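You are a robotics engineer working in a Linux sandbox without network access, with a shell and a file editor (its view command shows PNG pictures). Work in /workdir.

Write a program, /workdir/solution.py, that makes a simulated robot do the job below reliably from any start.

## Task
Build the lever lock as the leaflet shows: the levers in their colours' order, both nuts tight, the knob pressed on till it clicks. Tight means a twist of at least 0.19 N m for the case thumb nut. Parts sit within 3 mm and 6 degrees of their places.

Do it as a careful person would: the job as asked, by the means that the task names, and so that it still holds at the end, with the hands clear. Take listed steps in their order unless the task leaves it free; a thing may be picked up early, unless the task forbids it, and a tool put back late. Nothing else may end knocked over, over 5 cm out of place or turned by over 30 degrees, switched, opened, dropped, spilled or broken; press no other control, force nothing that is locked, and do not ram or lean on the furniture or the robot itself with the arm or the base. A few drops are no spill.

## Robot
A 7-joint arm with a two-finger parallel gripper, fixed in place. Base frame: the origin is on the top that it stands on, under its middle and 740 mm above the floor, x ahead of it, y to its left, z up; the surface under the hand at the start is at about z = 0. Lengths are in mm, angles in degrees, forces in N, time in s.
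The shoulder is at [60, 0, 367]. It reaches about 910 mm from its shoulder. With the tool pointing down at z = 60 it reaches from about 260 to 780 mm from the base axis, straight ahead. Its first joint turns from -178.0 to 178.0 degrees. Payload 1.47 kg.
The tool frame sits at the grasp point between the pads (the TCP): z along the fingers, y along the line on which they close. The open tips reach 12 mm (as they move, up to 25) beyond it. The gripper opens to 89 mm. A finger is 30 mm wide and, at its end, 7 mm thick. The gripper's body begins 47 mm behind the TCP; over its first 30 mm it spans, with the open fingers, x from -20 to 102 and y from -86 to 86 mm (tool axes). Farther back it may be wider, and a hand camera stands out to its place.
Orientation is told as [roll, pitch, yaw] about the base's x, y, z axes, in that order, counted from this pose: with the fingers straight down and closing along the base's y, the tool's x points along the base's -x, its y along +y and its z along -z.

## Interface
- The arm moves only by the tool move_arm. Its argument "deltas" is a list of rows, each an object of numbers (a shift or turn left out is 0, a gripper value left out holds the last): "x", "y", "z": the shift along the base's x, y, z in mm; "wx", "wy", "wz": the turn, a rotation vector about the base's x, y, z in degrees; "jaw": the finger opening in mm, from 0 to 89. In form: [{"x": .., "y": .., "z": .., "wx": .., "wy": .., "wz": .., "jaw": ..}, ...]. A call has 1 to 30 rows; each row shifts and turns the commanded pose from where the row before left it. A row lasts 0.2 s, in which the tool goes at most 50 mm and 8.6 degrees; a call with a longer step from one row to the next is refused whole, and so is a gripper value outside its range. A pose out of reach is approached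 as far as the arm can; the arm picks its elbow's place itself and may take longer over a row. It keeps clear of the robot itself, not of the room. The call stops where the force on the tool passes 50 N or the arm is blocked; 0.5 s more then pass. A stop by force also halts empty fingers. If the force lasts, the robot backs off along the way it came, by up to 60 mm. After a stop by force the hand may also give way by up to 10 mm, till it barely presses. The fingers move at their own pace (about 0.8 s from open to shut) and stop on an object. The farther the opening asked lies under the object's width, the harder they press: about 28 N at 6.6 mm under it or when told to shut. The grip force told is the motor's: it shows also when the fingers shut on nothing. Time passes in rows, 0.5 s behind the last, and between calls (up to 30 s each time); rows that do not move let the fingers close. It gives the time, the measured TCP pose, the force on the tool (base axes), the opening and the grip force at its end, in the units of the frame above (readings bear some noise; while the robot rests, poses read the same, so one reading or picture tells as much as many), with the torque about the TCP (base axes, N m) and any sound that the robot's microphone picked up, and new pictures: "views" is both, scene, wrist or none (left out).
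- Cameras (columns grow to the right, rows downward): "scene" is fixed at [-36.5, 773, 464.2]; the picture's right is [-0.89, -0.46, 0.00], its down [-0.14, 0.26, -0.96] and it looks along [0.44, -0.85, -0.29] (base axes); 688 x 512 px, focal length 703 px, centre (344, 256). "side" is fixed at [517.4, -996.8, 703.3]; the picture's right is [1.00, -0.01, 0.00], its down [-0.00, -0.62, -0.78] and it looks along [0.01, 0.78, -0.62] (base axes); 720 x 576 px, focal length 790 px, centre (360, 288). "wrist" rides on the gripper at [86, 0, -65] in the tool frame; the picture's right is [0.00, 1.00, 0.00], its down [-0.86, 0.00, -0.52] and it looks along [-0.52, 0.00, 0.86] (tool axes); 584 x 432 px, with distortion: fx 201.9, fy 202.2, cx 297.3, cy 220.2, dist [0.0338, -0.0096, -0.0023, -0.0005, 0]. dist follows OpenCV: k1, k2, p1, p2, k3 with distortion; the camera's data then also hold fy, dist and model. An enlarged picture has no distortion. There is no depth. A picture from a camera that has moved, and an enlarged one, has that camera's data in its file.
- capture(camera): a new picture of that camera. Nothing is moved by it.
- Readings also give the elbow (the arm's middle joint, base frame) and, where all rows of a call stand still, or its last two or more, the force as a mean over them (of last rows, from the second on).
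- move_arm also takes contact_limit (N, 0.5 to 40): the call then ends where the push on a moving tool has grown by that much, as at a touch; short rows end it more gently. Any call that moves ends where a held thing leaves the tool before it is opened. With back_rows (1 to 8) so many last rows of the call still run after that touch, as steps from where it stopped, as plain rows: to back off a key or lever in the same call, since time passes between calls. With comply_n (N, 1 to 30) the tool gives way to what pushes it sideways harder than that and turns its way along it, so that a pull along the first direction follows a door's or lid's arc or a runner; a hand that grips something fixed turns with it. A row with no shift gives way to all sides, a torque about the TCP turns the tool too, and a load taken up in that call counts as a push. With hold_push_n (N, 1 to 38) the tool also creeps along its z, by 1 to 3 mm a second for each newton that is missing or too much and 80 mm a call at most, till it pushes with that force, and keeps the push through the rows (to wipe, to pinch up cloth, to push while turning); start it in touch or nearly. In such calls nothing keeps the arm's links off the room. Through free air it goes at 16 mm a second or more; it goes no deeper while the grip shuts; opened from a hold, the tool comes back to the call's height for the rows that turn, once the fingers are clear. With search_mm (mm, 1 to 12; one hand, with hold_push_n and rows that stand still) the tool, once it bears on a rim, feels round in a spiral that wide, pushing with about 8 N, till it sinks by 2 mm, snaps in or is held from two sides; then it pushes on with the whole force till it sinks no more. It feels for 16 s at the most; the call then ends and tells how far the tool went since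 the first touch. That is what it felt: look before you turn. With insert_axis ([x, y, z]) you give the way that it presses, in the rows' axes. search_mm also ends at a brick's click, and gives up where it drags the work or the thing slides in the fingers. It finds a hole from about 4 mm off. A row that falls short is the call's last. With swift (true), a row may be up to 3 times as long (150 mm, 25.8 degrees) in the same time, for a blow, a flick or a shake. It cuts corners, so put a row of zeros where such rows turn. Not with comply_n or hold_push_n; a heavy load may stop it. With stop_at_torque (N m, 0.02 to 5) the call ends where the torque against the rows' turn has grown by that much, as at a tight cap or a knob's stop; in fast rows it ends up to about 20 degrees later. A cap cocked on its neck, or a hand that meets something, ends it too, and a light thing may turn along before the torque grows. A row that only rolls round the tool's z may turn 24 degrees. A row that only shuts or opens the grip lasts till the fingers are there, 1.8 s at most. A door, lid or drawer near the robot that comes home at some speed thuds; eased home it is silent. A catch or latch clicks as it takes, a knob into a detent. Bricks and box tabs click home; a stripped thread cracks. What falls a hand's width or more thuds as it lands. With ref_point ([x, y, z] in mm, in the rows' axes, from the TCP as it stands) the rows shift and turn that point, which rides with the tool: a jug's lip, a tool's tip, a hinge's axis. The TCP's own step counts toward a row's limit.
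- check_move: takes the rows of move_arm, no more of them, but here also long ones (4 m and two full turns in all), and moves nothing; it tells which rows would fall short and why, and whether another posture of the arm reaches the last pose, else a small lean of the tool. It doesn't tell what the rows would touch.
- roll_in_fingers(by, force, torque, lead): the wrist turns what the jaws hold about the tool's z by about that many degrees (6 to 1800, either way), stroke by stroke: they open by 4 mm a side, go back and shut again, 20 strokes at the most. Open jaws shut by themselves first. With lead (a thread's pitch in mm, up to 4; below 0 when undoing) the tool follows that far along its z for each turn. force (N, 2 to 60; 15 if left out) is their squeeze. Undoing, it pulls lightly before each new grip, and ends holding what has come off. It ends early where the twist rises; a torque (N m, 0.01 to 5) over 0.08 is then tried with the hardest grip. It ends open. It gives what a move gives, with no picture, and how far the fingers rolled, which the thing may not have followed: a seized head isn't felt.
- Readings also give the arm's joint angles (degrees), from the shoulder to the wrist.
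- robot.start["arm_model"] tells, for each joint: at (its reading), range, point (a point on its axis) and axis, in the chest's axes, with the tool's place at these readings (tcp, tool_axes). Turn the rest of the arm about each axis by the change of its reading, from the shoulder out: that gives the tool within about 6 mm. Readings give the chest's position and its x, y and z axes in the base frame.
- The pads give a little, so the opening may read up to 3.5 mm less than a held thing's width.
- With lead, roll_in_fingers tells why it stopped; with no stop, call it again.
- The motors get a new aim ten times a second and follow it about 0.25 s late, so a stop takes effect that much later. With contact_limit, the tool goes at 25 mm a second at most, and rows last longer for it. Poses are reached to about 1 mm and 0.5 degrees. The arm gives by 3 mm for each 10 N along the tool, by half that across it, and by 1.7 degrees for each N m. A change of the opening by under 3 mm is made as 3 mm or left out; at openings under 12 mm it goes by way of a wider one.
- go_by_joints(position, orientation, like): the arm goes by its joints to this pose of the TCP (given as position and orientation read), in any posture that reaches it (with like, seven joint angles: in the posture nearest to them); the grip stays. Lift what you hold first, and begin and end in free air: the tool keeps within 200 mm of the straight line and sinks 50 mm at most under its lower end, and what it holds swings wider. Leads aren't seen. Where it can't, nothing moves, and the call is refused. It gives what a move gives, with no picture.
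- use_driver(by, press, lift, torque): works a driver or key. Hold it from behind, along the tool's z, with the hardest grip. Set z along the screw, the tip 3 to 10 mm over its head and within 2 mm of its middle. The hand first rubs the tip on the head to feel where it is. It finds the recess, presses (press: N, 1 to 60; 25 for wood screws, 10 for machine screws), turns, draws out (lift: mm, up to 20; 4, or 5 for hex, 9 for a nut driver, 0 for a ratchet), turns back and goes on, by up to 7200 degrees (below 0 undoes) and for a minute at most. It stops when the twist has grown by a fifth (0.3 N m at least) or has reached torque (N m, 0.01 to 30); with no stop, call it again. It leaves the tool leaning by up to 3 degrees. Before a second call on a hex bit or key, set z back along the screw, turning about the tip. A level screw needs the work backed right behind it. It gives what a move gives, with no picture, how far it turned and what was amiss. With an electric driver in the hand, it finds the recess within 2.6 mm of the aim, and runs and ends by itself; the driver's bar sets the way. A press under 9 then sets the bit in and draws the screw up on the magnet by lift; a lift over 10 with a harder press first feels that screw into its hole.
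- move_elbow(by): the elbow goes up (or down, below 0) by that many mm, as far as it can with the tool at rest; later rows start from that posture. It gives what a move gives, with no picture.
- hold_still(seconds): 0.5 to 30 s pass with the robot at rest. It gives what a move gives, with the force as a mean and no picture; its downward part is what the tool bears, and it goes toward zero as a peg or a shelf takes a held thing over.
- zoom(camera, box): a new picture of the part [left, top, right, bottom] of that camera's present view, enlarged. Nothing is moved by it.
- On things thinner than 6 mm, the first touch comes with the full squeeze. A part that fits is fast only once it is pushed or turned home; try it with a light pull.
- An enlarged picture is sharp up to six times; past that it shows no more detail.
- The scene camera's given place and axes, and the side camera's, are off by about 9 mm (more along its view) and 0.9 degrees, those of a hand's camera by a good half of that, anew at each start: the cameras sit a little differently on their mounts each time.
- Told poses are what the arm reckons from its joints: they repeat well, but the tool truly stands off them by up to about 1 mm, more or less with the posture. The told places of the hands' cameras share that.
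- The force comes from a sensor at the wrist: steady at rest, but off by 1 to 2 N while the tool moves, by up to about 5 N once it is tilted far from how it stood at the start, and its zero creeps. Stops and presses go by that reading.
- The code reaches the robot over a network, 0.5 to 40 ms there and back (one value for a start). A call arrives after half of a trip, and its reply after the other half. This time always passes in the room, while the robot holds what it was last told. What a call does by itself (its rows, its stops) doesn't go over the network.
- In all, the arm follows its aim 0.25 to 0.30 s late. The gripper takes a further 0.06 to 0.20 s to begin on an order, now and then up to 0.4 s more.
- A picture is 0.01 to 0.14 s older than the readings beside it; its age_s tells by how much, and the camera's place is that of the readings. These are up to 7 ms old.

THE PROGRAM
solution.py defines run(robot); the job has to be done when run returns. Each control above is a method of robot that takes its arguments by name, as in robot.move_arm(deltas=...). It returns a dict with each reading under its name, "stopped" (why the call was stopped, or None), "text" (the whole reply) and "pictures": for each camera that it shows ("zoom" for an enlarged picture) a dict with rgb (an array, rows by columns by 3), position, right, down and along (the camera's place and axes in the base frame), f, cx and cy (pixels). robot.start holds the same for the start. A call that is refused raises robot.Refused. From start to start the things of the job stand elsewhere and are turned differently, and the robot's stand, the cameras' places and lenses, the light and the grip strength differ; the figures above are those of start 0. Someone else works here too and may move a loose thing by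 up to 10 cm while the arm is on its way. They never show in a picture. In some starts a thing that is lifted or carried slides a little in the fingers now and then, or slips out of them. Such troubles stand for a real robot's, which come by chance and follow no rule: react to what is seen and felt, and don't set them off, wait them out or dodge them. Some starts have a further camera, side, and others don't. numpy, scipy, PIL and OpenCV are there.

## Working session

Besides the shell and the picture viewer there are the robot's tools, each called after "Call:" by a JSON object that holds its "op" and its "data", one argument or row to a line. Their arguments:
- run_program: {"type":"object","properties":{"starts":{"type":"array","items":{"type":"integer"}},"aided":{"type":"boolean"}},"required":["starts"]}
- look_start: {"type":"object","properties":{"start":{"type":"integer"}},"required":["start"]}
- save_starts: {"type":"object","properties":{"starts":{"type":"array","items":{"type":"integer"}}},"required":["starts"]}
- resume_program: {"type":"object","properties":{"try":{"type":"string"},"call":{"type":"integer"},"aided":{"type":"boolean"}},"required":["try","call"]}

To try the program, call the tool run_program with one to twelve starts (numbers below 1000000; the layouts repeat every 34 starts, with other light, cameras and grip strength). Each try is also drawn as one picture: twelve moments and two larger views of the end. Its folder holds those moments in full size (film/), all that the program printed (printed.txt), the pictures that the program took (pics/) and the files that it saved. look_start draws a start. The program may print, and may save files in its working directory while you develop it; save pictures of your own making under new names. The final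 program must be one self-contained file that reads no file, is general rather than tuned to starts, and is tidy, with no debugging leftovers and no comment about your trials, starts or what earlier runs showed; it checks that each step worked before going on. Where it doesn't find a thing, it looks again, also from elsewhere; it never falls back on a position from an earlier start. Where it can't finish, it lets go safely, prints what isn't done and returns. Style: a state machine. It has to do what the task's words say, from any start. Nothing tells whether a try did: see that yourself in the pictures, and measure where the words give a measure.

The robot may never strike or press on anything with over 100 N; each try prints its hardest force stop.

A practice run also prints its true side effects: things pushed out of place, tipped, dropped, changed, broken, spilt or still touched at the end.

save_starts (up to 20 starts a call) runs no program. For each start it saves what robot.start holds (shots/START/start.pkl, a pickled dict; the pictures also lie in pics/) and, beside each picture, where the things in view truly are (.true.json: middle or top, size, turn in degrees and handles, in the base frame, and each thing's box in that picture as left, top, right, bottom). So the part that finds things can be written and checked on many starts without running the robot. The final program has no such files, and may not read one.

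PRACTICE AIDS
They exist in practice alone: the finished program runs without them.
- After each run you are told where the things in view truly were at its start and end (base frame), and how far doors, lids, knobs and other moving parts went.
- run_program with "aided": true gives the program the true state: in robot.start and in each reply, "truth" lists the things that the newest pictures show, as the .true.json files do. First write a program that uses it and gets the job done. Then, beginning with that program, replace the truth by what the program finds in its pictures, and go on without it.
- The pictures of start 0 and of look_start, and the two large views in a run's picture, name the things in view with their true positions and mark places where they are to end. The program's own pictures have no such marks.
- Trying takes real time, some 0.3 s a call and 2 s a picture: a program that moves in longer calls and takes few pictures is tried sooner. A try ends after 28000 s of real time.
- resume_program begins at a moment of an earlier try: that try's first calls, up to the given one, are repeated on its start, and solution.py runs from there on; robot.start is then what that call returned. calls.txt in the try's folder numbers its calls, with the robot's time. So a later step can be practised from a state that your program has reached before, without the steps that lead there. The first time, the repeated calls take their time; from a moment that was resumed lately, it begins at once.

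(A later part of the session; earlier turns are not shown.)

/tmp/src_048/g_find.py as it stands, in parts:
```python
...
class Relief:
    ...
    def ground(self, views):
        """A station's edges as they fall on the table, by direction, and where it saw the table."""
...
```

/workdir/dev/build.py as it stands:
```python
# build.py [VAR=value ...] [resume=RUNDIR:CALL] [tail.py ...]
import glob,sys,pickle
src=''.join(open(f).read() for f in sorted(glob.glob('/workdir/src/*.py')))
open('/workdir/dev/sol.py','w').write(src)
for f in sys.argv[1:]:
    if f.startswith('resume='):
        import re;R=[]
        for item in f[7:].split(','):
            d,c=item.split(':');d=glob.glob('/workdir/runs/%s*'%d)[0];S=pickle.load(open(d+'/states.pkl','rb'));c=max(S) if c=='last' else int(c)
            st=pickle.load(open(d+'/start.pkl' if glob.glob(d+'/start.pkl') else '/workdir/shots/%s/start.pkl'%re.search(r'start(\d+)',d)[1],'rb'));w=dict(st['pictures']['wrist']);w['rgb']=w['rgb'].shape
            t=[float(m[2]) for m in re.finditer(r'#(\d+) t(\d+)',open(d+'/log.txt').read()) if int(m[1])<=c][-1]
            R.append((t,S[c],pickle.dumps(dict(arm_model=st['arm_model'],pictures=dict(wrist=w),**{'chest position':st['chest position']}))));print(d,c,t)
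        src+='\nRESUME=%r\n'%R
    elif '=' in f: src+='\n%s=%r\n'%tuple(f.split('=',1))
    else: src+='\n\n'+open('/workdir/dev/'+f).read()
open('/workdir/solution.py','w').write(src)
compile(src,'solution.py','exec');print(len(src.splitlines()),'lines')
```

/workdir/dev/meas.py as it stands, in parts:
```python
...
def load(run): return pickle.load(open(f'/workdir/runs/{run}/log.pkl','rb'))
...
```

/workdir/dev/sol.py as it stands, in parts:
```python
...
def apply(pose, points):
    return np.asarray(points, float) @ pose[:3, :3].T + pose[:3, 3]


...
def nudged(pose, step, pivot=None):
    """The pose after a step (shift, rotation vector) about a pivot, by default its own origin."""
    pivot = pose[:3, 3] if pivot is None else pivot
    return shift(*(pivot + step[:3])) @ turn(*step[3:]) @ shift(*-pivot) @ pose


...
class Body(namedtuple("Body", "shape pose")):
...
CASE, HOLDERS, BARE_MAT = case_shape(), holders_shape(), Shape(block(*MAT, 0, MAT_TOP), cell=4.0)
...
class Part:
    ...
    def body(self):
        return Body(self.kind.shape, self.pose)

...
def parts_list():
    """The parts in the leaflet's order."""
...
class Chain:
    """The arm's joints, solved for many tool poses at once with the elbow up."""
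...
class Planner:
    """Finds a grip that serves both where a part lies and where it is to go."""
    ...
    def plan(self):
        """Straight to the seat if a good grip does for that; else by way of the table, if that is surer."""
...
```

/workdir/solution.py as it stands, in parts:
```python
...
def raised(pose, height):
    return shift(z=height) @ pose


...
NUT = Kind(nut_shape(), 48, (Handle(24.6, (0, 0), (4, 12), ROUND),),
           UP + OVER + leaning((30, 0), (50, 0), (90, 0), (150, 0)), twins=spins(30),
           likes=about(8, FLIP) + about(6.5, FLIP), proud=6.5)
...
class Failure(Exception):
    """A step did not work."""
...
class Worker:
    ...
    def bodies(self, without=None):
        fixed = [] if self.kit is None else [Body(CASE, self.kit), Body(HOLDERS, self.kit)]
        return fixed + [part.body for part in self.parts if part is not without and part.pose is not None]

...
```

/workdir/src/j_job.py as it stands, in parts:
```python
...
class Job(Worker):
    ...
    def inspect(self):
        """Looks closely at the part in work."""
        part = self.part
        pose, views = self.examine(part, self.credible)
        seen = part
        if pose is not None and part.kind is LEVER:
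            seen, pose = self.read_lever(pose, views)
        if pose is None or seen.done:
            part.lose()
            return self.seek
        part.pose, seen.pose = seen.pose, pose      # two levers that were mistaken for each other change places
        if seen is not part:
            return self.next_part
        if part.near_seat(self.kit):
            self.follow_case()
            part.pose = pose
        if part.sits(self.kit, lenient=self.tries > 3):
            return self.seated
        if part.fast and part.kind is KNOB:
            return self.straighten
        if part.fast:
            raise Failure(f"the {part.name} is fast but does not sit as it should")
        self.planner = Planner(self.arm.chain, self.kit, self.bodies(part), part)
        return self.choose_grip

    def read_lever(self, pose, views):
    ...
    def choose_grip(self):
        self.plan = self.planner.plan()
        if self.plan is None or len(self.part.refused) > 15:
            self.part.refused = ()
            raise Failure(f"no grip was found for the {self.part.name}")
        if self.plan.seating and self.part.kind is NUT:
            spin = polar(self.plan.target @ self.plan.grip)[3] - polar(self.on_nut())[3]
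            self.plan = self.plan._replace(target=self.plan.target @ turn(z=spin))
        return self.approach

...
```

```bash
cd /workdir/dev && cat > p9.py <<'EOF'
import pickle,time,sys
from sol import *
d='../runs/055_start176/';S=pickle.load(open(d+'states.pkl','rb'));st=pickle.load(open(d+'start.pkl','rb'))
for c in sorted(S):
    _,kit,mount,P,_=pickle.loads(S[c])
    if sum(x[1] for x in P)==6: break
parts=parts_list()
for p,(q,dn) in zip(parts,P): p.pose=q
chain=Chain(st);chain.kit=kit;f=parts[6];base=pickle.load(open(d+'F30.pkl','rb'))[3][0]
others=[Body(CASE,kit),Body(HOLDERS,kit)]+[p.body for p in parts if p is not f]
rng=np.random.default_rng(0)
for i in range(14):
    s=rng.normal(size=6)*(.7,.7,.8,2,2,2)*(i>0);f.pose=nudged(base,s,apply(base,f.kind.shape.middle));t=time.time()
    pl=Planner(chain,kit,others,f);o=pl.plan()
    print(np.round(s,1),'foot %.1f'%f.body.foot,len(pl.families),o and (round(o.cost,1),round(o.width,1)),'%.1fs'%(time.time()-t))
EOF
python3 p9.py; sed -n '/^def pinches/,/^def fits_between/p' ../src/h_plan.py; sed -n '/^def grips_of/,/^def pinches/p' ../src/h_plan.py | head -60
```

```text
[ 0. -0.  0.  0. -0.  0.] foot -0.5 36 (np.float64(24.9), np.float64(29.7)) 2.1s
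[ 0.9  0.7 -0.6 -2.5 -1.2  0.1] foot -1.7 37 None 1.6s
[-1.6 -0.2 -1.  -1.5 -1.1 -0.6] foot -1.9 38 None 1.6s
[ 0.3  0.7 -0.1  2.7 -1.3  0.7] foot -1.4 35 (np.float64(24.8), np.float64(29.5)) 1.9s
[ 0.6  0.1 -0.6 -1.8 -0.9  0.4] foot -1.5 40 None 1.6s
[-0.7 -0.1 -0.1  1.1  0.4  0.7] foot -0.8 35 (np.float64(25.0), np.float64(29.7)) 1.9s
[-0.5 -0.1  0.6  3.  -2.5  3. ] foot -1.0 37 (np.float64(25.1), np.float64(29.9)) 6.8s
[ 0.9  0.5  0.2 -0.6  2.9  3.9] foot -1.1 43 (np.float64(24.6), np.float64(29.6)) 1.9s
[ 1.3  0.9  0.3 -2.4 -0.   1.3] foot -0.6 38 (np.float64(24.8), np.float64(29.6)) 11.4s
[-0.9  0.3  0.3  1.4 -2.4 -1.3] foot -0.8 39 (np.float64(24.7), np.float64(29.5)) 11.4s
[-0.3 -0.8  1.4 -1.   0.7 -0.5] foot 0.6 36 (np.float64(24.4), np.float64(29.9)) 1.9s
[ 1.1  0.9  0.5 -4.4  0.1  1.4] foot -0.6 39 (np.float64(24.2), np.float64(29.4)) 1.9s
[ 0.7 -0.4  1.5 -2.6 -1.3  1.9] foot 0.3 43 (np.float64(24.7), np.float64(29.8)) 11.3s
[ 0.   1.4  0.2 -1.3 -0.8 -2.2] foot -0.7 39 (np.float64(24.6), np.float64(29.5)) 12.8s
def pinches(part, terrain):
    """Ways to take a part as it lies by whatever of it the pads meet; it may turn as they close."""
    shape, families = part.kind.shape, []
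    flattest = min(part.pose[:3, :3].T, key=lambda axis: abs(axis[2]))
    for yaw, tilt, aside in lattice(range(0, 360, 15), range(-45, 46, 15), range(-18, 19, 6)):
        tips = shift(*apply(part.pose, shape.balance)) @ turn(z=heading(flattest) + yaw) @ shift(aside, 0, -10)
        tips = tips @ turn(y=tilt) @ DOWN
        for settled in (False, True):
            middle, width, cost = pinch(shape, inverse(part.pose) @ tips)
            tool = tips @ shift(0, middle, -tip_reach(min(width, 70)))
            if not settled:
                tips = shift(z=max(terrain.lifts([tool], jaw_points(round(min(width, 70))))[0, 3] + 0.8, 0)) @ tips
        if np.isfinite(cost):
            families.append(Grips((inverse(part.pose) @ tool)[None], np.array([cost]), width, width - 2))
    return families


def fits_between_fingers(shape, grips, width):
def grips_of(kind):
    """All the ways to hold a part, each with a cost that grows as the hold gets less sure."""
    families = []
    for handle in kind.handles:
        face = lattice(span(*handle.across, 1.5), span(*handle.up, 1))
        balance = undo(handle.frames[0], kind.shape.balance)[::2]
        places = lattice(span(handle.across[0] - 12, handle.across[1] + 12, 3),
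                         handle.depths or np.arange(handle.up[1] - 2.3, handle.up[0] - 24, -2.0))
        for tilt in range(-180, 180, 10):
            axes = turn(y=-tilt) @ DOWN
            side, along = axes[:3:2, 0], axes[:3:2, 2]
            tips = places + (0, PAD * abs(along[0]))
            deep, off = (tips[:, None] - face) @ along, (face - tips[:, None]) @ side
            patch = (deep > 0.6 * handle.margin) & (deep < 28) & (np.abs(off) < PAD - handle.margin)
            share = patch / np.maximum(patch.sum(1, keepdims=True), 1)
            middle = share @ face
            spread = np.sum(share * norm(face - middle[:, None]), 1)
            costs = ((2 + kind.mass * norm(middle - balance) / 700) / (spread + 2) + np.abs(np.sum(share * off, 1)) / 25
                     + 4 / np.clip((deep * patch).max(1), 1, 14))
            kept = np.flatnonzero(patch.any(1))
            kept = kept[np.argsort(costs[kept])]
            poses = np.tile(axes, (len(kept), 1, 1))
            poses[:, :3:2, 3] = tips[kept] - along * tip_reach(handle.width)
            families += [Grips(frame @ poses @ hand, costs[kept], handle.width, 4)
                         for frame in handle.frames for hand in spins(180) if len(kept)]
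    return families


def pinch(shape, grip):
    """What the pads meet of a part as they close: the place of its middle, its width and the hold's cost."""
    x, y, z = undo(grip, shape.skin).T
    inside = np.minimum(PAD - np.abs(x), -z)        # how far inside the pads' outline each point lies
    if (inside > 3).sum() < 20:
        return 0.0, 0.0, np.inf
    low, high = y[inside > 0].min(), y[inside > 0].max()
    slant = max(y[inside > 3].min() - low, high - y[inside > 3].max()) / 3
    left, right = (np.c_[x, z][(inside > 0) & (np.abs(y - side) < 0.7)] for side in (low, high))
    skew = KDTree(left).query(right)[0].min() / (high - low + 0.1)
    lever = norm((left.mean(0) + right.mean(0)) / 2 - undo(grip, shape.balance)[::2])
    cost = 1 + 5 * slant + 4 * skew + lever / 12 + 4 / min(inside.max(), 12)
    return (low + high) / 2, high - low, cost if max(slant, skew) < 0.6 and 3 < high - low < 70 else np.inf


def pinches(part, terrain):
```

```bash
cd /workdir && sed -n '/^def flaw/,/^def sight_parts/p' src/g_find.py
```

```text
def flaw(body, others, terrain, kit):
    """By how many mm a body fails to lie as a thing can: it is sunk, afloat, wedged into another or off balance."""
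    skin = apply(body.pose, body.shape.skin)
    sunk = (ground(kit, skin[:, 0], skin[:, 1], 2) - skin[:, 2]).max()
    gaps = skin[:, 2] - terrain.widened[terrain.cells(skin)][:, 3] / 10
    feet = cv2.convexHull(np.float32(skin[gaps < max(gaps.min(), 0) + 3, :2]))
    overhang = -cv2.pointPolygonTest(feet, apply(body.pose, body.shape.balance)[:2].tolist(), True)
    return max(sunk - 1, gaps.min() - 1, 60 * max(map(body.overlap, others)) - 1, 0.5 * overhang - 2, 0)


def best_fit(kind, guesses, views, others, kit, slack):
    """The best fit of a part near any of the guesses or their look-alikes; it favours one that lies flat."""
    terrain = Terrain(kit, others, apply(guesses[0], kind.shape.middle), kind.shape.radius + 45, 1.5)

    def fitted(pose, reach, spread=(3, 3, 3, 10, 10, 10)):
        fit = refine(Body(kind.shape, pose), views, others, spread, reach=reach, slack=slack, most=450)
        doubt = flaw(Body(kind.shape, fit.pose), others, terrain, kit) / (50 * slack)
        return fit._replace(score=fit.score * np.exp(-doubt))

    fit = strongest([fitted(guess, 3.0) for guess in guesses])
    for step in SHAKES:
        if 0.2 < fit.score < SURE:
            fit = strongest([fit, fitted(nudged(fit.pose, step, apply(fit.pose, kind.shape.middle)), 5.0)])
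    fit = strongest([fit] + [fitted(fit.pose @ like, 2.0) for like in kind.likes])
    up = min(kind.rests, key=lambda up: angle_between(up, fit.pose[2, :3]))
    if np.abs(up).max() < 1 or angle_between(up, fit.pose[2, :3]) > 8:
        return fit
    upright = rotation_vector(aligning(fit.pose[:3, :3] @ up, EZ))
    flat = nudged(fit.pose, np.r_[0, 0, 0, upright], apply(fit.pose, kind.shape.middle))
    foot = Body(kind.shape, flat).foot - kit[2, 3]
    level = min((0, MAT_TOP, *(home[2, 3] for home in kind.homes)), key=lambda level: abs(level - foot))
    if abs(level - foot) > 4:
        return fit
    flat = fitted(shift(z=level - foot) @ flat, 2.5, (3, 3, 0.3, 0.15, 0.15, 10))
    return flat if flat.score > fit.score - 0.04 else fit


def sight_parts(parts, stations, fixed, kit, area, rigour):
```

```bash
cd /workdir && dev/E <<'E'
sub('src/g_find.py','''def flaw(body, others, terrain, kit):''','''def sunk(body, kit):
    """How deep a body's pose would put it into the table or the mat."""
    skin = apply(body.pose, body.shape.skin)
    return (ground(kit, skin[:, 0], skin[:, 1], 2) - skin[:, 2]).max()


def flaw(body, others, terrain, kit):''','''    sunk = (ground(kit, skin[:, 0], skin[:, 1], 2) - skin[:, 2]).max()
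    gaps =''','''    gaps =''','''    return max(sunk - 1, gaps.min() - 1,''','''    return max(sunk(body, kit) - 1, gaps.min() - 1,''')
sub('src/j_job.py','''        self.planner = Planner(self.arm.chain, self.kit, self.bodies(part), part)
        return self.choose_grip
''','''        return self.prepare

    def prepare(self):
        self.planner = Planner(self.arm.chain, self.kit, self.bodies(self.part), self.part)
        return self.choose_grip
''','''        self.plan = self.planner.plan()
        if self.plan is None or len(self.part.refused) > 15:
            self.part.refused = ()
            raise Failure(f"no grip was found for the {self.part.name}")
        if self.plan.seating and self.part.kind is NUT:
''','''        part, depth = self.part, sunk(self.part.body, self.kit)
        self.plan = self.planner.plan()
        if self.plan is None and depth > 0.3:       # it was seen lower than it can lie
            part.pose = raised(part.pose, depth)
            return self.prepare
        if self.plan is None or len(part.refused) > 15:
            part.refused = ()
            raise Failure(f"no grip was found for the {part.name}")
        if self.plan.seating and part.kind is NUT:
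''')
E
python3 dev/build.py && awk 'length>120' solution.py; cd dev && sed -i 's/^    pl=Planner(chain,kit,others,f);o=pl.plan()/    pl=Planner(chain,kit,others,f);o=pl.plan()\n    if o is None: f.pose=raised(f.pose,sunk(f.body,kit));pl=Planner(chain,kit,others,f);o=pl.plan();print("raised",end="")/; s/range(14)/range(5)/' p9.py && python3 p9.py; dev=1; cd ..; dev/L 055_start244 | sed -n '/dead bolt/p' | cut -c1-120 | head -12
```

```text
2471 lines
[ 0. -0.  0.  0. -0.  0.] foot -0.5 36 (np.float64(24.9), np.float64(29.7)) 2.2s
raised[ 0.9  0.7 -0.6 -2.5 -1.2  0.1] foot -0.0 37 (np.float64(24.7), np.float64(29.7)) 11.0s
raised[-1.6 -0.2 -1.  -1.5 -1.1 -0.6] foot -0.0 38 (np.float64(24.8), np.float64(29.7)) 17.6s
[ 0.3  0.7 -0.1  2.7 -1.3  0.7] foot -1.4 35 (np.float64(24.8), np.float64(29.5)) 1.7s
raised[ 0.6  0.1 -0.6 -1.8 -0.9  0.4] foot -0.0 40 (np.float64(24.7), np.float64(29.7)) 18.3s
  sight dead bolt 0.56@-192,-84
  F0 dead bolt 0.65 seen 792 [0.4 0.3 0.3 -0.2 -0.0 -0.0] at [-191.8 -83.7 24.6] tilt 0.2
  F1 hand dead bolt 0.66 seen 150 [-0.6 0.7 0.0 0.1 0.2 0.3] at [-191.2 -84.9 37.0] tilt 0.6
  F2 hand dead bolt 0.70 seen 150 [0.1 -0.2 0.1 -0.2 -0.0 -0.1] at [28.4 -24.8 82.6] tilt 0.4
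  F3 hand dead bolt 0.71 seen 149 [0.0 -0.1 0.1 0.1 0.1 -0.0] at [28.3 -24.1 83.7] tilt 0.4
  F4 hand dead bolt 0.70 seen 150 [0.2 -0.0 0.2 0.1 0.1 -0.0] at [27.5 -24.1 82.6] tilt 0.4
  F5 hand dead bolt 0.70 seen 145 [0.2 0.0 4.0 0.2 2.4 -0.1] at [27.2 -24.5 79.7] tilt 2.2
  F6 hand dead bolt 0.70 seen 145 [-0.0 -0.0 -0.2 -0.1 -0.0 -0.0] at [28.0 -23.4 83.2] tilt 0.2
  F7 hand dead bolt 0.71 seen 142 [0.5 0.1 0.5 -0.1 0.7 -0.1] at [28.0 -23.5 82.3] tilt 0.5
  F8 seat dead bolt 0.65 seen 223 [-0.1 0.3 -0.1 -0.1 0.0 0.2] at [27.5 -23.7 45.9] tilt 0.2
```

```bash
cd /workdir && python3 dev/build.py && cmp solution.py dev/sol.py && cp solution.py /tmp/final_056.py && cp -r src /tmp/src_056 && md5sum solution.py
```

```text
2471 lines
9cf4baf6491059ff01a2bc9df9553fb2  solution.py
```

Call:
{"op": "run_program", "data": {
  "starts": [300,301,302,303,304,305,306,307]
}}

```text
start 300: the program ran to its end; ended at 1155 s after 805 calls; force stops 0; side effects: none; picture: runs/056_start300/film.png
truly, at the start (base frame, mm): dead bolt middle [317.0, -199.0, 31.0], turned 45.0 degrees; red lock lever middle [340.0, -32.0, 21.0], turned -45.0 degrees; yellow lock lever middle [258.0, -114.0, 21.0], turned -45.0 degrees; green lock lever middle [381.0, 9.0, 21.0], turned -45.0 degrees; blue lock lever middle [217.0, -155.0, 21.0], turned -45.0 degrees; white lock lever middle [299.0, -73.0, 21.0], turned -45.0 degrees; key curtain middle [548.0, -414.0, 23.0], turned -45.0 degrees; latch follower middle [602.0, -555.0, 25.0], turned -93.0 degrees; latch bolt middle [408.0, -81.0, 20.0], turned -110.0 degrees; bolt keep middle [481.0, -537.0, 22.0], turned 96.0 degrees; clear lock cover middle [698.0, -366.0, 27.0], turned -45.0 degrees; knob spindle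 middle [428.0, -364.0, 41.0], turned -45.0 degrees; bit key middle [474.0, -410.0, 53.0], turned -45.0 degrees; case thumb nut middle [324.0, -323.0, 9.0], turned 154.0 degrees; case thumb nut middle [357.0, -386.0, 7.0], turned -66.0 degrees; door knob middle [696.0, -499.0, 33.0], turned 129.0 degrees
truly, at the end (base frame, mm): dead bolt middle [483.0, -283.0, 46.0], turned -45.0 degrees; red lock lever middle [466.0, -267.0, 38.0], turned -45.0 degrees; yellow lock lever middle [467.0, -267.0, 41.0], turned -45.0 degrees; green lock lever middle [467.0, -267.0, 44.0], turned -45.0 degrees; blue lock lever middle [466.0, -267.0, 47.0], turned -46.0 degrees; white lock lever middle [467.0, -267.0, 50.0], turned -45.0 degrees; key curtain middle [493.0, -254.0, 45.0], turned -45.0 degrees; latch follower middle [469.0, -199.0, 47.0], turned -45.0 degrees; latch bolt middle [528.0, -246.0, 42.0], turned -45.0 degrees; bolt keep middle [545.0, -312.0, 45.0], turned -45.0 degrees; clear lock cover middle [480.0, -247.0, 68.0], turned -45.0 degrees; knob spindle middle [476.0, -193.0, 62.0], turned -45.0 degrees; bit key middle [492.0, -254.0, 75.0], turned -45.0 degrees; case thumb nut middle [418.0, -227.0, 72.0], turned 32.0 degrees; case thumb nut middle [520.0, -280.0, 72.0], turned 43.0 degrees; door knob middle [476.0, -193.0, 90.0], turned -175.0 degrees
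Trouble: the dead bolt slipped
The lock is built.

start 301: the program ran to its end; ended at 1053 s after 753 calls; force stops 1, the hardest at 50 N; side effects: none; picture: runs/056_start301/film.png
truly, at the start (base frame, mm): dead bolt middle [317.0, -58.0, 31.0], turned 45.0 degrees; red lock lever middle [340.0, 110.0, 21.0], turned -45.0 degrees; yellow lock lever middle [258.0, 28.0, 21.0], turned -45.0 degrees; green lock lever middle [381.0, 151.0, 21.0], turned -45.0 degrees; blue lock lever middle [217.0, -13.0, 21.0], turned -45.0 degrees; white lock lever middle [299.0, 69.0, 21.0], turned -45.0 degrees; key curtain middle [548.0, -272.0, 23.0], turned -45.0 degrees; latch follower middle [603.0, -416.0, 25.0], turned 106.0 degrees; latch bolt middle [424.0, 93.0, 20.0], turned 56.0 degrees; bolt keep middle [511.0, -404.0, 16.0], turned 48.0 degrees; clear lock cover middle [698.0, -224.0, 27.0], turned -45.0 degrees; knob spindle middle [428.0, -223.0, 41.0], turned -45.0 degrees; bit key middle [474.0, -269.0, 53.0], turned -45.0 degrees; case thumb nut middle [388.0, -329.0, 7.0], turned 99.0 degrees; case thumb nut middle [330.0, -252.0, 7.0], turned -94.0 degrees; door knob middle [749.0, -442.0, 21.0], turned -159.0 degrees
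truly, at the end (base frame, mm): dead bolt middle [484.0, -142.0, 46.0], turned -45.0 degrees; red lock lever middle [467.0, -126.0, 38.0], turned -45.0 degrees; yellow lock lever middle [467.0, -126.0, 41.0], turned -45.0 degrees; green lock lever middle [467.0, -126.0, 44.0], turned -45.0 degrees; blue lock lever middle [467.0, -126.0, 47.0], turned -45.0 degrees; white lock lever middle [467.0, -126.0, 50.0], turned -45.0 degrees; key curtain middle [493.0, -113.0, 45.0], turned -45.0 degrees; latch follower middle [468.0, -57.0, 47.0], turned -46.0 degrees; latch bolt middle [528.0, -105.0, 42.0], turned -45.0 degrees; bolt keep middle [546.0, -171.0, 45.0], turned -45.0 degrees; clear lock cover middle [480.0, -105.0, 68.0], turned -45.0 degrees; knob spindle middle [474.0, -52.0, 62.0], turned -47.0 degrees; bit key middle [493.0, -112.0, 75.0], turned -45.0 degrees; case thumb nut middle [418.0, -86.0, 72.0], turned -101.0 degrees; case thumb nut middle [521.0, -139.0, 72.0], turned 71.0 degrees; door knob middle [474.0, -52.0, 90.0], turned -24.0 degrees
The lock is built.

start 302: the program ran to its end; ended at 1049 s after 749 calls; force stops 0; side effects: none; picture: runs/056_start302/film.png
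truly, at the start (base frame, mm): dead bolt middle [246.0, -199.0, 31.0], turned 45.0 degrees; red lock lever middle [269.0, -32.0, 21.0], turned -45.0 degrees; yellow lock lever middle [187.0, -114.0, 21.0], turned -45.0 degrees; green lock lever middle [310.0, 9.0, 21.0], turned -45.0 degrees; blue lock lever middle [146.0, -155.0, 21.0], turned -45.0 degrees; white lock lever middle [228.0, -73.0, 21.0], turned -45.0 degrees; key curtain middle [515.0, -450.0, 23.0], turned -136.0 degrees; latch follower middle [481.0, -583.0, 14.0], turned -79.0 degrees; latch bolt middle [412.0, -93.0, 20.0], turned 127.0 degrees; bolt keep middle [331.0, -478.0, 16.0], turned 58.0 degrees; clear lock cover middle [627.0, -366.0, 27.0], turned -45.0 degrees; knob spindle middle [357.0, -364.0, 41.0], turned -45.0 degrees; bit key middle [403.0, -410.0, 53.0], turned -45.0 degrees; case thumb nut middle [254.0, -388.0, 7.0], turned 19.0 degrees; case thumb nut middle [344.0, -412.0, 12.0], turned 133.0 degrees; door knob middle [573.0, -488.0, 33.0], turned -45.0 degrees
truly, at the end (base frame, mm): dead bolt middle [412.0, -284.0, 46.0], turned -45.0 degrees; red lock lever middle [396.0, -268.0, 38.0], turned -45.0 degrees; yellow lock lever middle [396.0, -268.0, 41.0], turned -45.0 degrees; green lock lever middle [396.0, -268.0, 44.0], turned -45.0 degrees; blue lock lever middle [396.0, -268.0, 47.0], turned -45.0 degrees; white lock lever middle [396.0, -268.0, 50.0], turned -45.0 degrees; key curtain middle [422.0, -255.0, 45.0], turned -45.0 degrees; latch follower middle [398.0, -199.0, 47.0], turned -45.0 degrees; latch bolt middle [456.0, -247.0, 42.0], turned -45.0 degrees; bolt keep middle [475.0, -312.0, 45.0], turned -45.0 degrees; clear lock cover middle [409.0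, -247.0, 68.0], turned -45.0 degrees; knob spindle middle [403.0, -194.0, 62.0], turned -45.0 degrees; bit key middle [422.0, -255.0, 75.0], turned -45.0 degrees; case thumb nut middle [449.0, -281.0, 72.0], turned -180.0 degrees; case thumb nut middle [347.0, -227.0, 72.0], turned -163.0 degrees; door knob middle [403.0, -194.0, 90.0], turned -24.0 degrees
The lock is built.

start 303: the program ran to its end; ended at 2132 s after 1465 calls; force stops 0; side effects: none; picture: runs/056_start303/film.png
truly, at the start (base frame, mm): dead bolt middle [293.0, -37.0, 24.0], turned 44.0 degrees; red lock lever middle [340.0, 110.0, 21.0], turned -45.0 degrees; yellow lock lever middle [258.0, 28.0, 21.0], turned -45.0 degrees; green lock lever middle [381.0, 151.0, 21.0], turned -45.0 degrees; blue lock lever middle [217.0, -13.0, 21.0], turned -45.0 degrees; white lock lever middle [299.0, 69.0, 21.0], turned -45.0 degrees; key curtain middle [606.0, -404.0, 23.0], turned -16.0 degrees; latch follower middle [583.0, -315.0, 25.0], turned -45.0 degrees; latch bolt middle [546.0, 6.0, 20.0], turned 157.0 degrees; bolt keep middle [449.0, -364.0, 16.0], turned -95.0 degrees; clear lock cover middle [698.0, -224.0, 27.0], turned -45.0 degrees; knob spindle middle [428.0, -223.0, 41.0], turned -45.0 degrees; bit key middle [474.0, -269.0, 53.0], turned -45.0 degrees; case thumb nut middle [366.0, -258.0, 7.0], turned -172.0 degrees; case thumb nut middle [274.0, -272.0, 7.0], turned 135.0 degrees; door knob middle [686.0, -371.0, 33.0], turned 125.0 degrees
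truly, at the end (base frame, mm): dead bolt middle [471.0, -144.0, 46.0], turned -47.0 degrees; red lock lever middle [455.0, -127.0, 38.0], turned -47.0 degrees; yellow lock lever middle [455.0, -128.0, 41.0], turned -47.0 degrees; green lock lever middle [455.0, -127.0, 44.0], turned -46.0 degrees; blue lock lever middle [455.0, -127.0, 47.0], turned -47.0 degrees; white lock lever middle [455.0, -127.0, 50.0], turned -46.0 degrees; key curtain middle [482.0, -115.0, 45.0], turned -47.0 degrees; latch follower middle [460.0, -59.0, 47.0], turned -47.0 degrees; latch bolt middle [516.0, -108.0, 42.0], turned -47.0 degrees; bolt keep middle [531.0, -174.0, 45.0], turned -47.0 degrees; clear lock cover middle [469.0, -106.0, 68.0], turned -47.0 degrees; knob spindle middle [466.0, -53.0, 62.0], turned -47.0 degrees; bit key middle [482.0, -114.0, 75.0], turned -47.0 degrees; case thumb nut middle [508.0, -142.0, 72.0], turned -95.0 degrees; case thumb nut middle [407.0, -85.0, 72.0], turned -66.0 degrees; door knob middle [466.0, -53.0, 90.0], turned 148.0 degrees
Trouble: the arm was stopped on its way
Trouble: the keep slipped
Trouble: the arm was stopped on its way
The lock is built.

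start 304: the program ran to its end; ended at 1046 s after 729 calls; force stops 0; side effects: none; picture: runs/056_start304/film.png
truly, at the start (base frame, mm): dead bolt middle [284.0, -31.0, 29.0], turned 135.0 degrees; red lock lever middle [305.0, 74.0, 21.0], turned -45.0 degrees; yellow lock lever middle [222.0, -8.0, 21.0], turned -45.0 degrees; green lock lever middle [346.0, 115.0, 21.0], turned -45.0 degrees; blue lock lever middle [182.0, -49.0, 21.0], turned -45.0 degrees; white lock lever middle [264.0, 33.0, 21.0], turned -45.0 degrees; key curtain middle [577.0, -376.0, 23.0], turned 174.0 degrees; latch follower middle [534.0, -478.0, 14.0], turned -12.0 degrees; latch bolt middle [389.0, 14.0, 20.0], turned 45.0 degrees; bolt keep middle [456.0, -376.0, 27.0], turned -60.0 degrees; clear lock cover middle [663.0, -260.0, 27.0], turned -45.0 degrees; knob spindle middle [392.0, -258.0, 41.0], turned -45.0 degrees; bit key middle [438.0, -304.0, 53.0], turned -45.0 degrees; case thumb nut middle [272.0, -177.0, 18.0], turned 50.0 degrees; case thumb nut middle [341.0, -358.0, 7.0], turned -3.0 degrees; door knob middle [628.0, -395.0, 33.0], turned 48.0 degrees
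truly, at the end (base frame, mm): dead bolt middle [447.0, -178.0, 46.0], turned -45.0 degrees; red lock lever middle [431.0, -161.0, 38.0], turned -45.0 degrees; yellow lock lever middle [431.0, -161.0, 41.0], turned -44.0 degrees; green lock lever middle [431.0, -161.0, 44.0], turned -44.0 degrees; blue lock lever middle [431.0, -161.0, 47.0], turned -45.0 degrees; white lock lever middle [431.0, -161.0, 50.0], turned -44.0 degrees; key curtain middle [457.0, -148.0, 45.0], turned -45.0 degrees; latch follower middle [434.0, -93.0, 47.0], turned -45.0 degrees; latch bolt middle [492.0, -141.0, 42.0], turned -45.0 degrees; bolt keep middle [509.0, -206.0, 45.0], turned -45.0 degrees; clear lock cover middle [444.0, -141.0, 68.0], turned -45.0 degrees; knob spindle middle [440.0, -88.0, 62.0], turned -45.0 degrees; bit key middle [456.0, -147.0, 75.0], turned -44.0 degrees; case thumb nut middle [485.0, -174.0, 72.0], turned -152.0 degrees; case thumb nut middle [382.0, -121.0, 72.0], turned 158.0 degrees; door knob middle [440.0, -88.0, 90.0], turned 79.0 degrees
The lock is built.

start 305: the program ran to its end; ended at 1002 s after 711 calls; force stops 0; side effects: none; picture: runs/056_start305/film.png
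truly, at the start (base frame, mm): dead bolt middle [265.0, 183.0, 31.0], turned 90.0 degrees; red lock lever middle [163.0, 318.0, 21.0], turned 0.0 degrees; yellow lock lever middle [163.0, 202.0, 21.0], turned 0.0 degrees; green lock lever middle [163.0, 376.0, 21.0], turned 0.0 degrees; blue lock lever middle [163.0, 144.0, 21.0], turned 0.0 degrees; white lock lever middle [163.0, 260.0, 21.0], turned 0.0 degrees; key curtain middle [580.0, 195.0, 23.0], turned 0.0 degrees; latch follower middle [729.0, 169.0, 25.0], turned 75.0 degrees; latch bolt middle [265.0, 335.0, 20.0], turned 90.0 degrees; bolt keep middle [678.0, 69.0, 23.0], turned 165.0 degrees; clear lock cover middle [652.0, 335.0, 27.0], turned 0.0 degrees; knob spindle middle [460.0, 145.0, 41.0], turned 0.0 degrees; bit key middle [525.0, 145.0, 53.0], turned 0.0 degrees; case thumb nut middle [508.0, 72.0, 7.0], turned 94.0 degrees; case thumb nut middle [394.0, 63.0, 7.0], turned 168.0 degrees; door knob middle [691.0, 225.0, 33.0], turned 175.0 degrees
truly, at the end (base frame, mm): dead bolt middle [442.0, 240.0, 46.0], turned 0.0 degrees; red lock lever middle [418.0, 240.0, 38.0], turned 0.0 degrees; yellow lock lever middle [419.0, 240.0, 41.0], turned 0.0 degrees; green lock lever middle [419.0, 240.0, 44.0], turned 0.0 degrees; blue lock lever middle [419.0, 240.0, 47.0], turned 0.0 degrees; white lock lever middle [419.0, 240.0, 50.0], turned 0.0 degrees; key curtain middle [428.0, 268.0, 45.0], turned 0.0 degrees; latch follower middle [372.0, 290.0, 47.0], turned 0.0 degrees; latch bolt middle [446.0, 298.0, 42.0], turned -1.0 degrees; bolt keep middle [506.0, 264.0, 45.0], turned 0.0 degrees; clear lock cover middle [414.0, 264.0, 68.0], turned 0.0 degrees; knob spindle middle [372.0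, 299.0, 62.0], turned 0.0 degrees; bit key middle [427.0, 268.0, 75.0], turned 0.0 degrees; case thumb nut middle [466.0, 269.0, 72.0], turned -28.0 degrees; case thumb nut middle [356.0, 234.0, 72.0], turned -28.0 degrees; door knob middle [372.0, 299.0, 90.0], turned -151.0 degrees
The lock is built.

start 306: the program ran to its end; ended at 1018 s after 764 calls; force stops 0; side effects: none; picture: runs/056_start306/film.png
truly, at the start (base frame, mm): dead bolt middle [387.0, -129.0, 31.0], turned 45.0 degrees; red lock lever middle [411.0, 39.0, 21.0], turned -45.0 degrees; yellow lock lever middle [329.0, -43.0, 21.0], turned -45.0 degrees; green lock lever middle [452.0, 80.0, 21.0], turned -45.0 degrees; blue lock lever middle [288.0, -84.0, 21.0], turned -45.0 degrees; white lock lever middle [370.0, -2.0, 21.0], turned -45.0 degrees; key curtain middle [653.0, -369.0, 23.0], turned -96.0 degrees; latch follower middle [696.0, -504.0, 25.0], turned 43.0 degrees; latch bolt middle [665.0, -94.0, 20.0], turned -44.0 degrees; bolt keep middle [583.0, -490.0, 16.0], turned 28.0 degrees; clear lock cover middle [769.0, -295.0, 27.0], turned -45.0 degrees; knob spindle middle [499.0, -293.0, 41.0], turned -45.0 degrees; bit key middle [544.0, -339.0, 53.0], turned -45.0 degrees; case thumb nut middle [462.0, -383.0, 7.0], turned 88.0 degrees; case thumb nut middle [384.0, -304.0, 7.0], turned 144.0 degrees; door knob middle [747.0, -436.0, 33.0], turned 126.0 degrees
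truly, at the end (base frame, mm): dead bolt middle [553.0, -212.0, 46.0], turned -45.0 degrees; red lock lever middle [537.0, -196.0, 38.0], turned -45.0 degrees; yellow lock lever middle [537.0, -196.0, 41.0], turned -45.0 degrees; green lock lever middle [537.0, -196.0, 44.0], turned -45.0 degrees; blue lock lever middle [537.0, -196.0, 47.0], turned -45.0 degrees; white lock lever middle [537.0, -196.0, 50.0], turned -45.0 degrees; key curtain middle [564.0, -183.0, 45.0], turned -46.0 degrees; latch follower middle [540.0, -128.0, 47.0], turned -45.0 degrees; latch bolt middle [598.0, -176.0, 42.0], turned -45.0 degrees; bolt keep middle [615.0, -241.0, 45.0], turned -45.0 degrees; clear lock cover middle [551.0, -176.0, 68.0], turned -45.0 degrees; knob spindle middle [545.0, -122.0, 62.0], turned -45.0 degrees; bit key middle [563.0, -182.0, 75.0], turned -45.0 degrees; case thumb nut middle [591.0, -209.0, 72.0], turned -111.0 degrees; case thumb nut middle [488.0, -156.0, 72.0], turned -49.0 degrees; door knob middle [545.0, -122.0, 90.0], turned -158.0 degrees
The lock is built.

start 307: the program ran to its end; ended at 1043 s after 741 calls; force stops 0; side effects: none; picture: runs/056_start307/film.png
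truly, at the start (base frame, mm): dead bolt middle [317.0, -129.0, 31.0], turned 45.0 degrees; red lock lever middle [340.0, 39.0, 21.0], turned -45.0 degrees; yellow lock lever middle [258.0, -43.0, 21.0], turned -45.0 degrees; green lock lever middle [381.0, 80.0, 21.0], turned -45.0 degrees; blue lock lever middle [217.0, -84.0, 21.0], turned -45.0 degrees; white lock lever middle [299.0, -2.0, 21.0], turned -45.0 degrees; key curtain middle [548.0, -343.0, 23.0], turned -45.0 degrees; latch follower middle [596.0, -494.0, 25.0], turned -64.0 degrees; latch bolt middle [480.0, -1.0, 20.0], turned -73.0 degrees; bolt keep middle [413.0, -414.0, 16.0], turned -152.0 degrees; clear lock cover middle [698.0, -295.0, 27.0], turned -45.0 degrees; knob spindle middle [428.0, -293.0, 41.0], turned -45.0 degrees; bit key middle [474.0, -339.0, 53.0], turned -45.0 degrees; case thumb nut middle [268.0, -278.0, 7.0], turned -104.0 degrees; case thumb nut middle [301.0, -231.0, 9.0], turned -47.0 degrees; door knob middle [643.0, -417.0, 33.0], turned -45.0 degrees
truly, at the end (base frame, mm): dead bolt middle [484.0, -213.0, 46.0], turned -45.0 degrees; red lock lever middle [467.0, -196.0, 38.0], turned -45.0 degrees; yellow lock lever middle [467.0, -197.0, 41.0], turned -46.0 degrees; green lock lever middle [466.0, -196.0, 44.0], turned -46.0 degrees; blue lock lever middle [467.0, -197.0, 47.0], turned -45.0 degrees; white lock lever middle [467.0, -197.0, 50.0], turned -45.0 degrees; key curtain middle [494.0, -183.0, 45.0], turned -46.0 degrees; latch follower middle [469.0, -127.0, 47.0], turned -45.0 degrees; latch bolt middle [528.0, -175.0, 42.0], turned -45.0 degrees; bolt keep middle [545.0, -241.0, 45.0], turned -45.0 degrees; clear lock cover middle [480.0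, -175.0, 68.0], turned -45.0 degrees; knob spindle middle [474.0, -122.0, 62.0], turned -45.0 degrees; bit key middle [493.0, -182.0, 75.0], turned -45.0 degrees; case thumb nut middle [521.0, -209.0, 72.0], turned 35.0 degrees; case thumb nut middle [418.0, -156.0, 72.0], turned -159.0 degrees; door knob middle [474.0, -122.0, 90.0], turned -75.0 degrees
The lock is built.
```

```bash
cd /workdir && md5sum solution.py; ls runs | tail -9
```

```text
9cf4baf6491059ff01a2bc9df9553fb2  solution.py
055_start244
056_start300
056_start301
056_start302
056_start303
056_start304
056_start305
056_start306
056_start307
```

View /workdir/runs/056_start303/film.png

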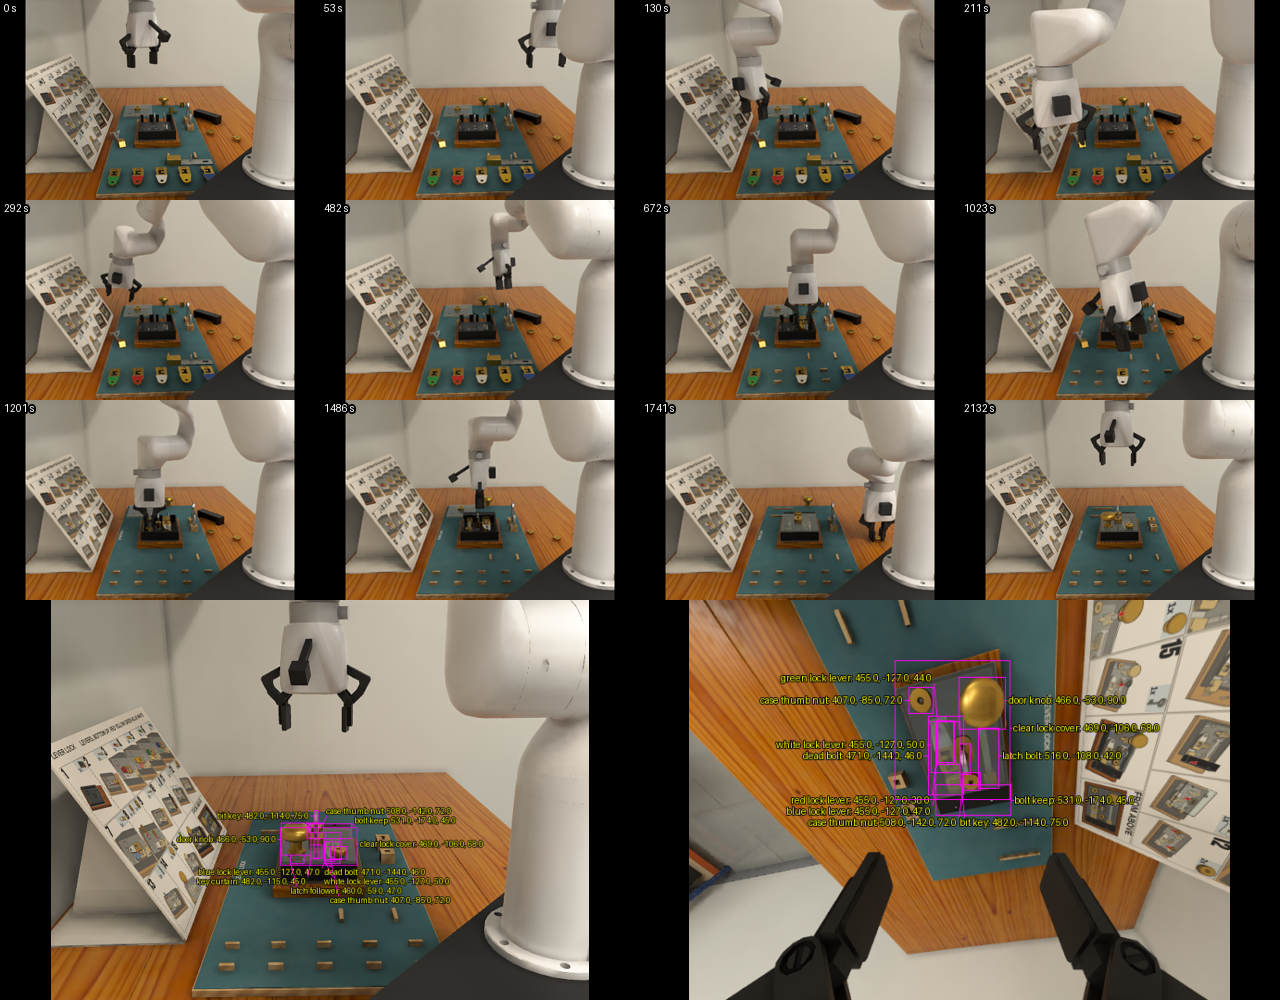

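```bash
cd /workdir && python3 dev/build.py t_log.py
```

```text
2559 lines
```

Call:
{"op": "run_program", "data": {
  "starts": [301,303]
}}

```text
start 301: the program ran to its end; ended at 1049 s after 743 calls; force stops 0; side effects: none; picture: runs/057_start301/film.png
truly, at the start (base frame, mm): dead bolt middle [317.0, -58.0, 31.0], turned 45.0 degrees; red lock lever middle [340.0, 110.0, 21.0], turned -45.0 degrees; yellow lock lever middle [258.0, 28.0, 21.0], turned -45.0 degrees; green lock lever middle [381.0, 151.0, 21.0], turned -45.0 degrees; blue lock lever middle [217.0, -13.0, 21.0], turned -45.0 degrees; white lock lever middle [299.0, 69.0, 21.0], turned -45.0 degrees; key curtain middle [548.0, -272.0, 23.0], turned -45.0 degrees; latch follower middle [603.0, -416.0, 25.0], turned 106.0 degrees; latch bolt middle [424.0, 93.0, 20.0], turned 56.0 degrees; bolt keep middle [511.0, -404.0, 16.0], turned 48.0 degrees; clear lock cover middle [698.0, -224.0, 27.0], turned -45.0 degrees; knob spindle middle [428.0, -223.0, 41.0], turned -45.0 degrees; bit key middle [474.0, -269.0, 53.0], turned -45.0 degrees; case thumb nut middle [388.0, -329.0, 7.0], turned 99.0 degrees; case thumb nut middle [330.0, -252.0, 7.0], turned -94.0 degrees; door knob middle [749.0, -442.0, 21.0], turned -159.0 degrees
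truly, at the end (base frame, mm): dead bolt middle [483.0, -142.0, 46.0], turned -45.0 degrees; red lock lever middle [466.0, -126.0, 38.0], turned -45.0 degrees; yellow lock lever middle [467.0, -126.0, 41.0], turned -45.0 degrees; green lock lever middle [467.0, -126.0, 44.0], turned -45.0 degrees; blue lock lever middle [467.0, -126.0, 47.0], turned -45.0 degrees; white lock lever middle [467.0, -126.0, 50.0], turned -45.0 degrees; key curtain middle [493.0, -112.0, 45.0], turned -45.0 degrees; latch follower middle [468.0, -57.0, 47.0], turned -46.0 degrees; latch bolt middle [528.0, -105.0, 42.0], turned -45.0 degrees; bolt keep middle [545.0, -170.0, 45.0], turned -45.0 degrees; clear lock cover middle [480.0, -105.0, 68.0], turned -45.0 degrees; knob spindle middle [473.0, -52.0, 62.0], turned -47.0 degrees; bit key middle [493.0, -112.0, 75.0], turned -45.0 degrees; case thumb nut middle [418.0, -86.0, 72.0], turned -103.0 degrees; case thumb nut middle [521.0, -139.0, 72.0], turned 71.0 degrees; door knob middle [473.0, -52.0, 90.0], turned -49.0 degrees
kit [480.6 -105.4 -0.1] -45.0
The lock is built.

start 303: the program ran to its end; ended at 1650 s after 1166 calls; force stops 0; side effects: none; picture: runs/057_start303/film.png
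truly, at the start (base frame, mm): dead bolt middle [293.0, -37.0, 24.0], turned 44.0 degrees; red lock lever middle [340.0, 110.0, 21.0], turned -45.0 degrees; yellow lock lever middle [258.0, 28.0, 21.0], turned -45.0 degrees; green lock lever middle [381.0, 151.0, 21.0], turned -45.0 degrees; blue lock lever middle [217.0, -13.0, 21.0], turned -45.0 degrees; white lock lever middle [299.0, 69.0, 21.0], turned -45.0 degrees; key curtain middle [606.0, -404.0, 23.0], turned -16.0 degrees; latch follower middle [583.0, -315.0, 25.0], turned -45.0 degrees; latch bolt middle [546.0, 6.0, 20.0], turned 157.0 degrees; bolt keep middle [449.0, -364.0, 16.0], turned -95.0 degrees; clear lock cover middle [698.0, -224.0, 27.0], turned -45.0 degrees; knob spindle middle [428.0, -223.0, 41.0], turned -45.0 degrees; bit key middle [474.0, -269.0, 53.0], turned -45.0 degrees; case thumb nut middle [366.0, -258.0, 7.0], turned -172.0 degrees; case thumb nut middle [274.0, -272.0, 7.0], turned 135.0 degrees; door knob middle [686.0, -371.0, 33.0], turned 125.0 degrees
truly, at the end (base frame, mm): dead bolt middle [482.0, -141.0, 46.0], turned -45.0 degrees; red lock lever middle [466.0, -125.0, 38.0], turned -45.0 degrees; yellow lock lever middle [466.0, -125.0, 41.0], turned -45.0 degrees; green lock lever middle [466.0, -125.0, 44.0], turned -45.0 degrees; blue lock lever middle [466.0, -125.0, 47.0], turned -45.0 degrees; white lock lever middle [467.0, -125.0, 50.0], turned -45.0 degrees; key curtain middle [492.0, -111.0, 45.0], turned -46.0 degrees; latch follower middle [469.0, -57.0, 47.0], turned -46.0 degrees; latch bolt middle [527.0, -105.0, 42.0], turned -45.0 degrees; bolt keep middle [544.0, -170.0, 45.0], turned -45.0 degrees; clear lock cover middle [480.0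, -104.0, 68.0], turned -45.0 degrees; knob spindle middle [475.0, -51.0, 62.0], turned -46.0 degrees; bit key middle [492.0, -111.0, 75.0], turned -45.0 degrees; case thumb nut middle [418.0, -85.0, 72.0], turned -73.0 degrees; case thumb nut middle [520.0, -138.0, 72.0], turned -60.0 degrees; door knob middle [475.0, -51.0, 90.0], turned -172.0 degrees
kit [480.3 -104.2 -0.1] -45.5
The lock is built.
```

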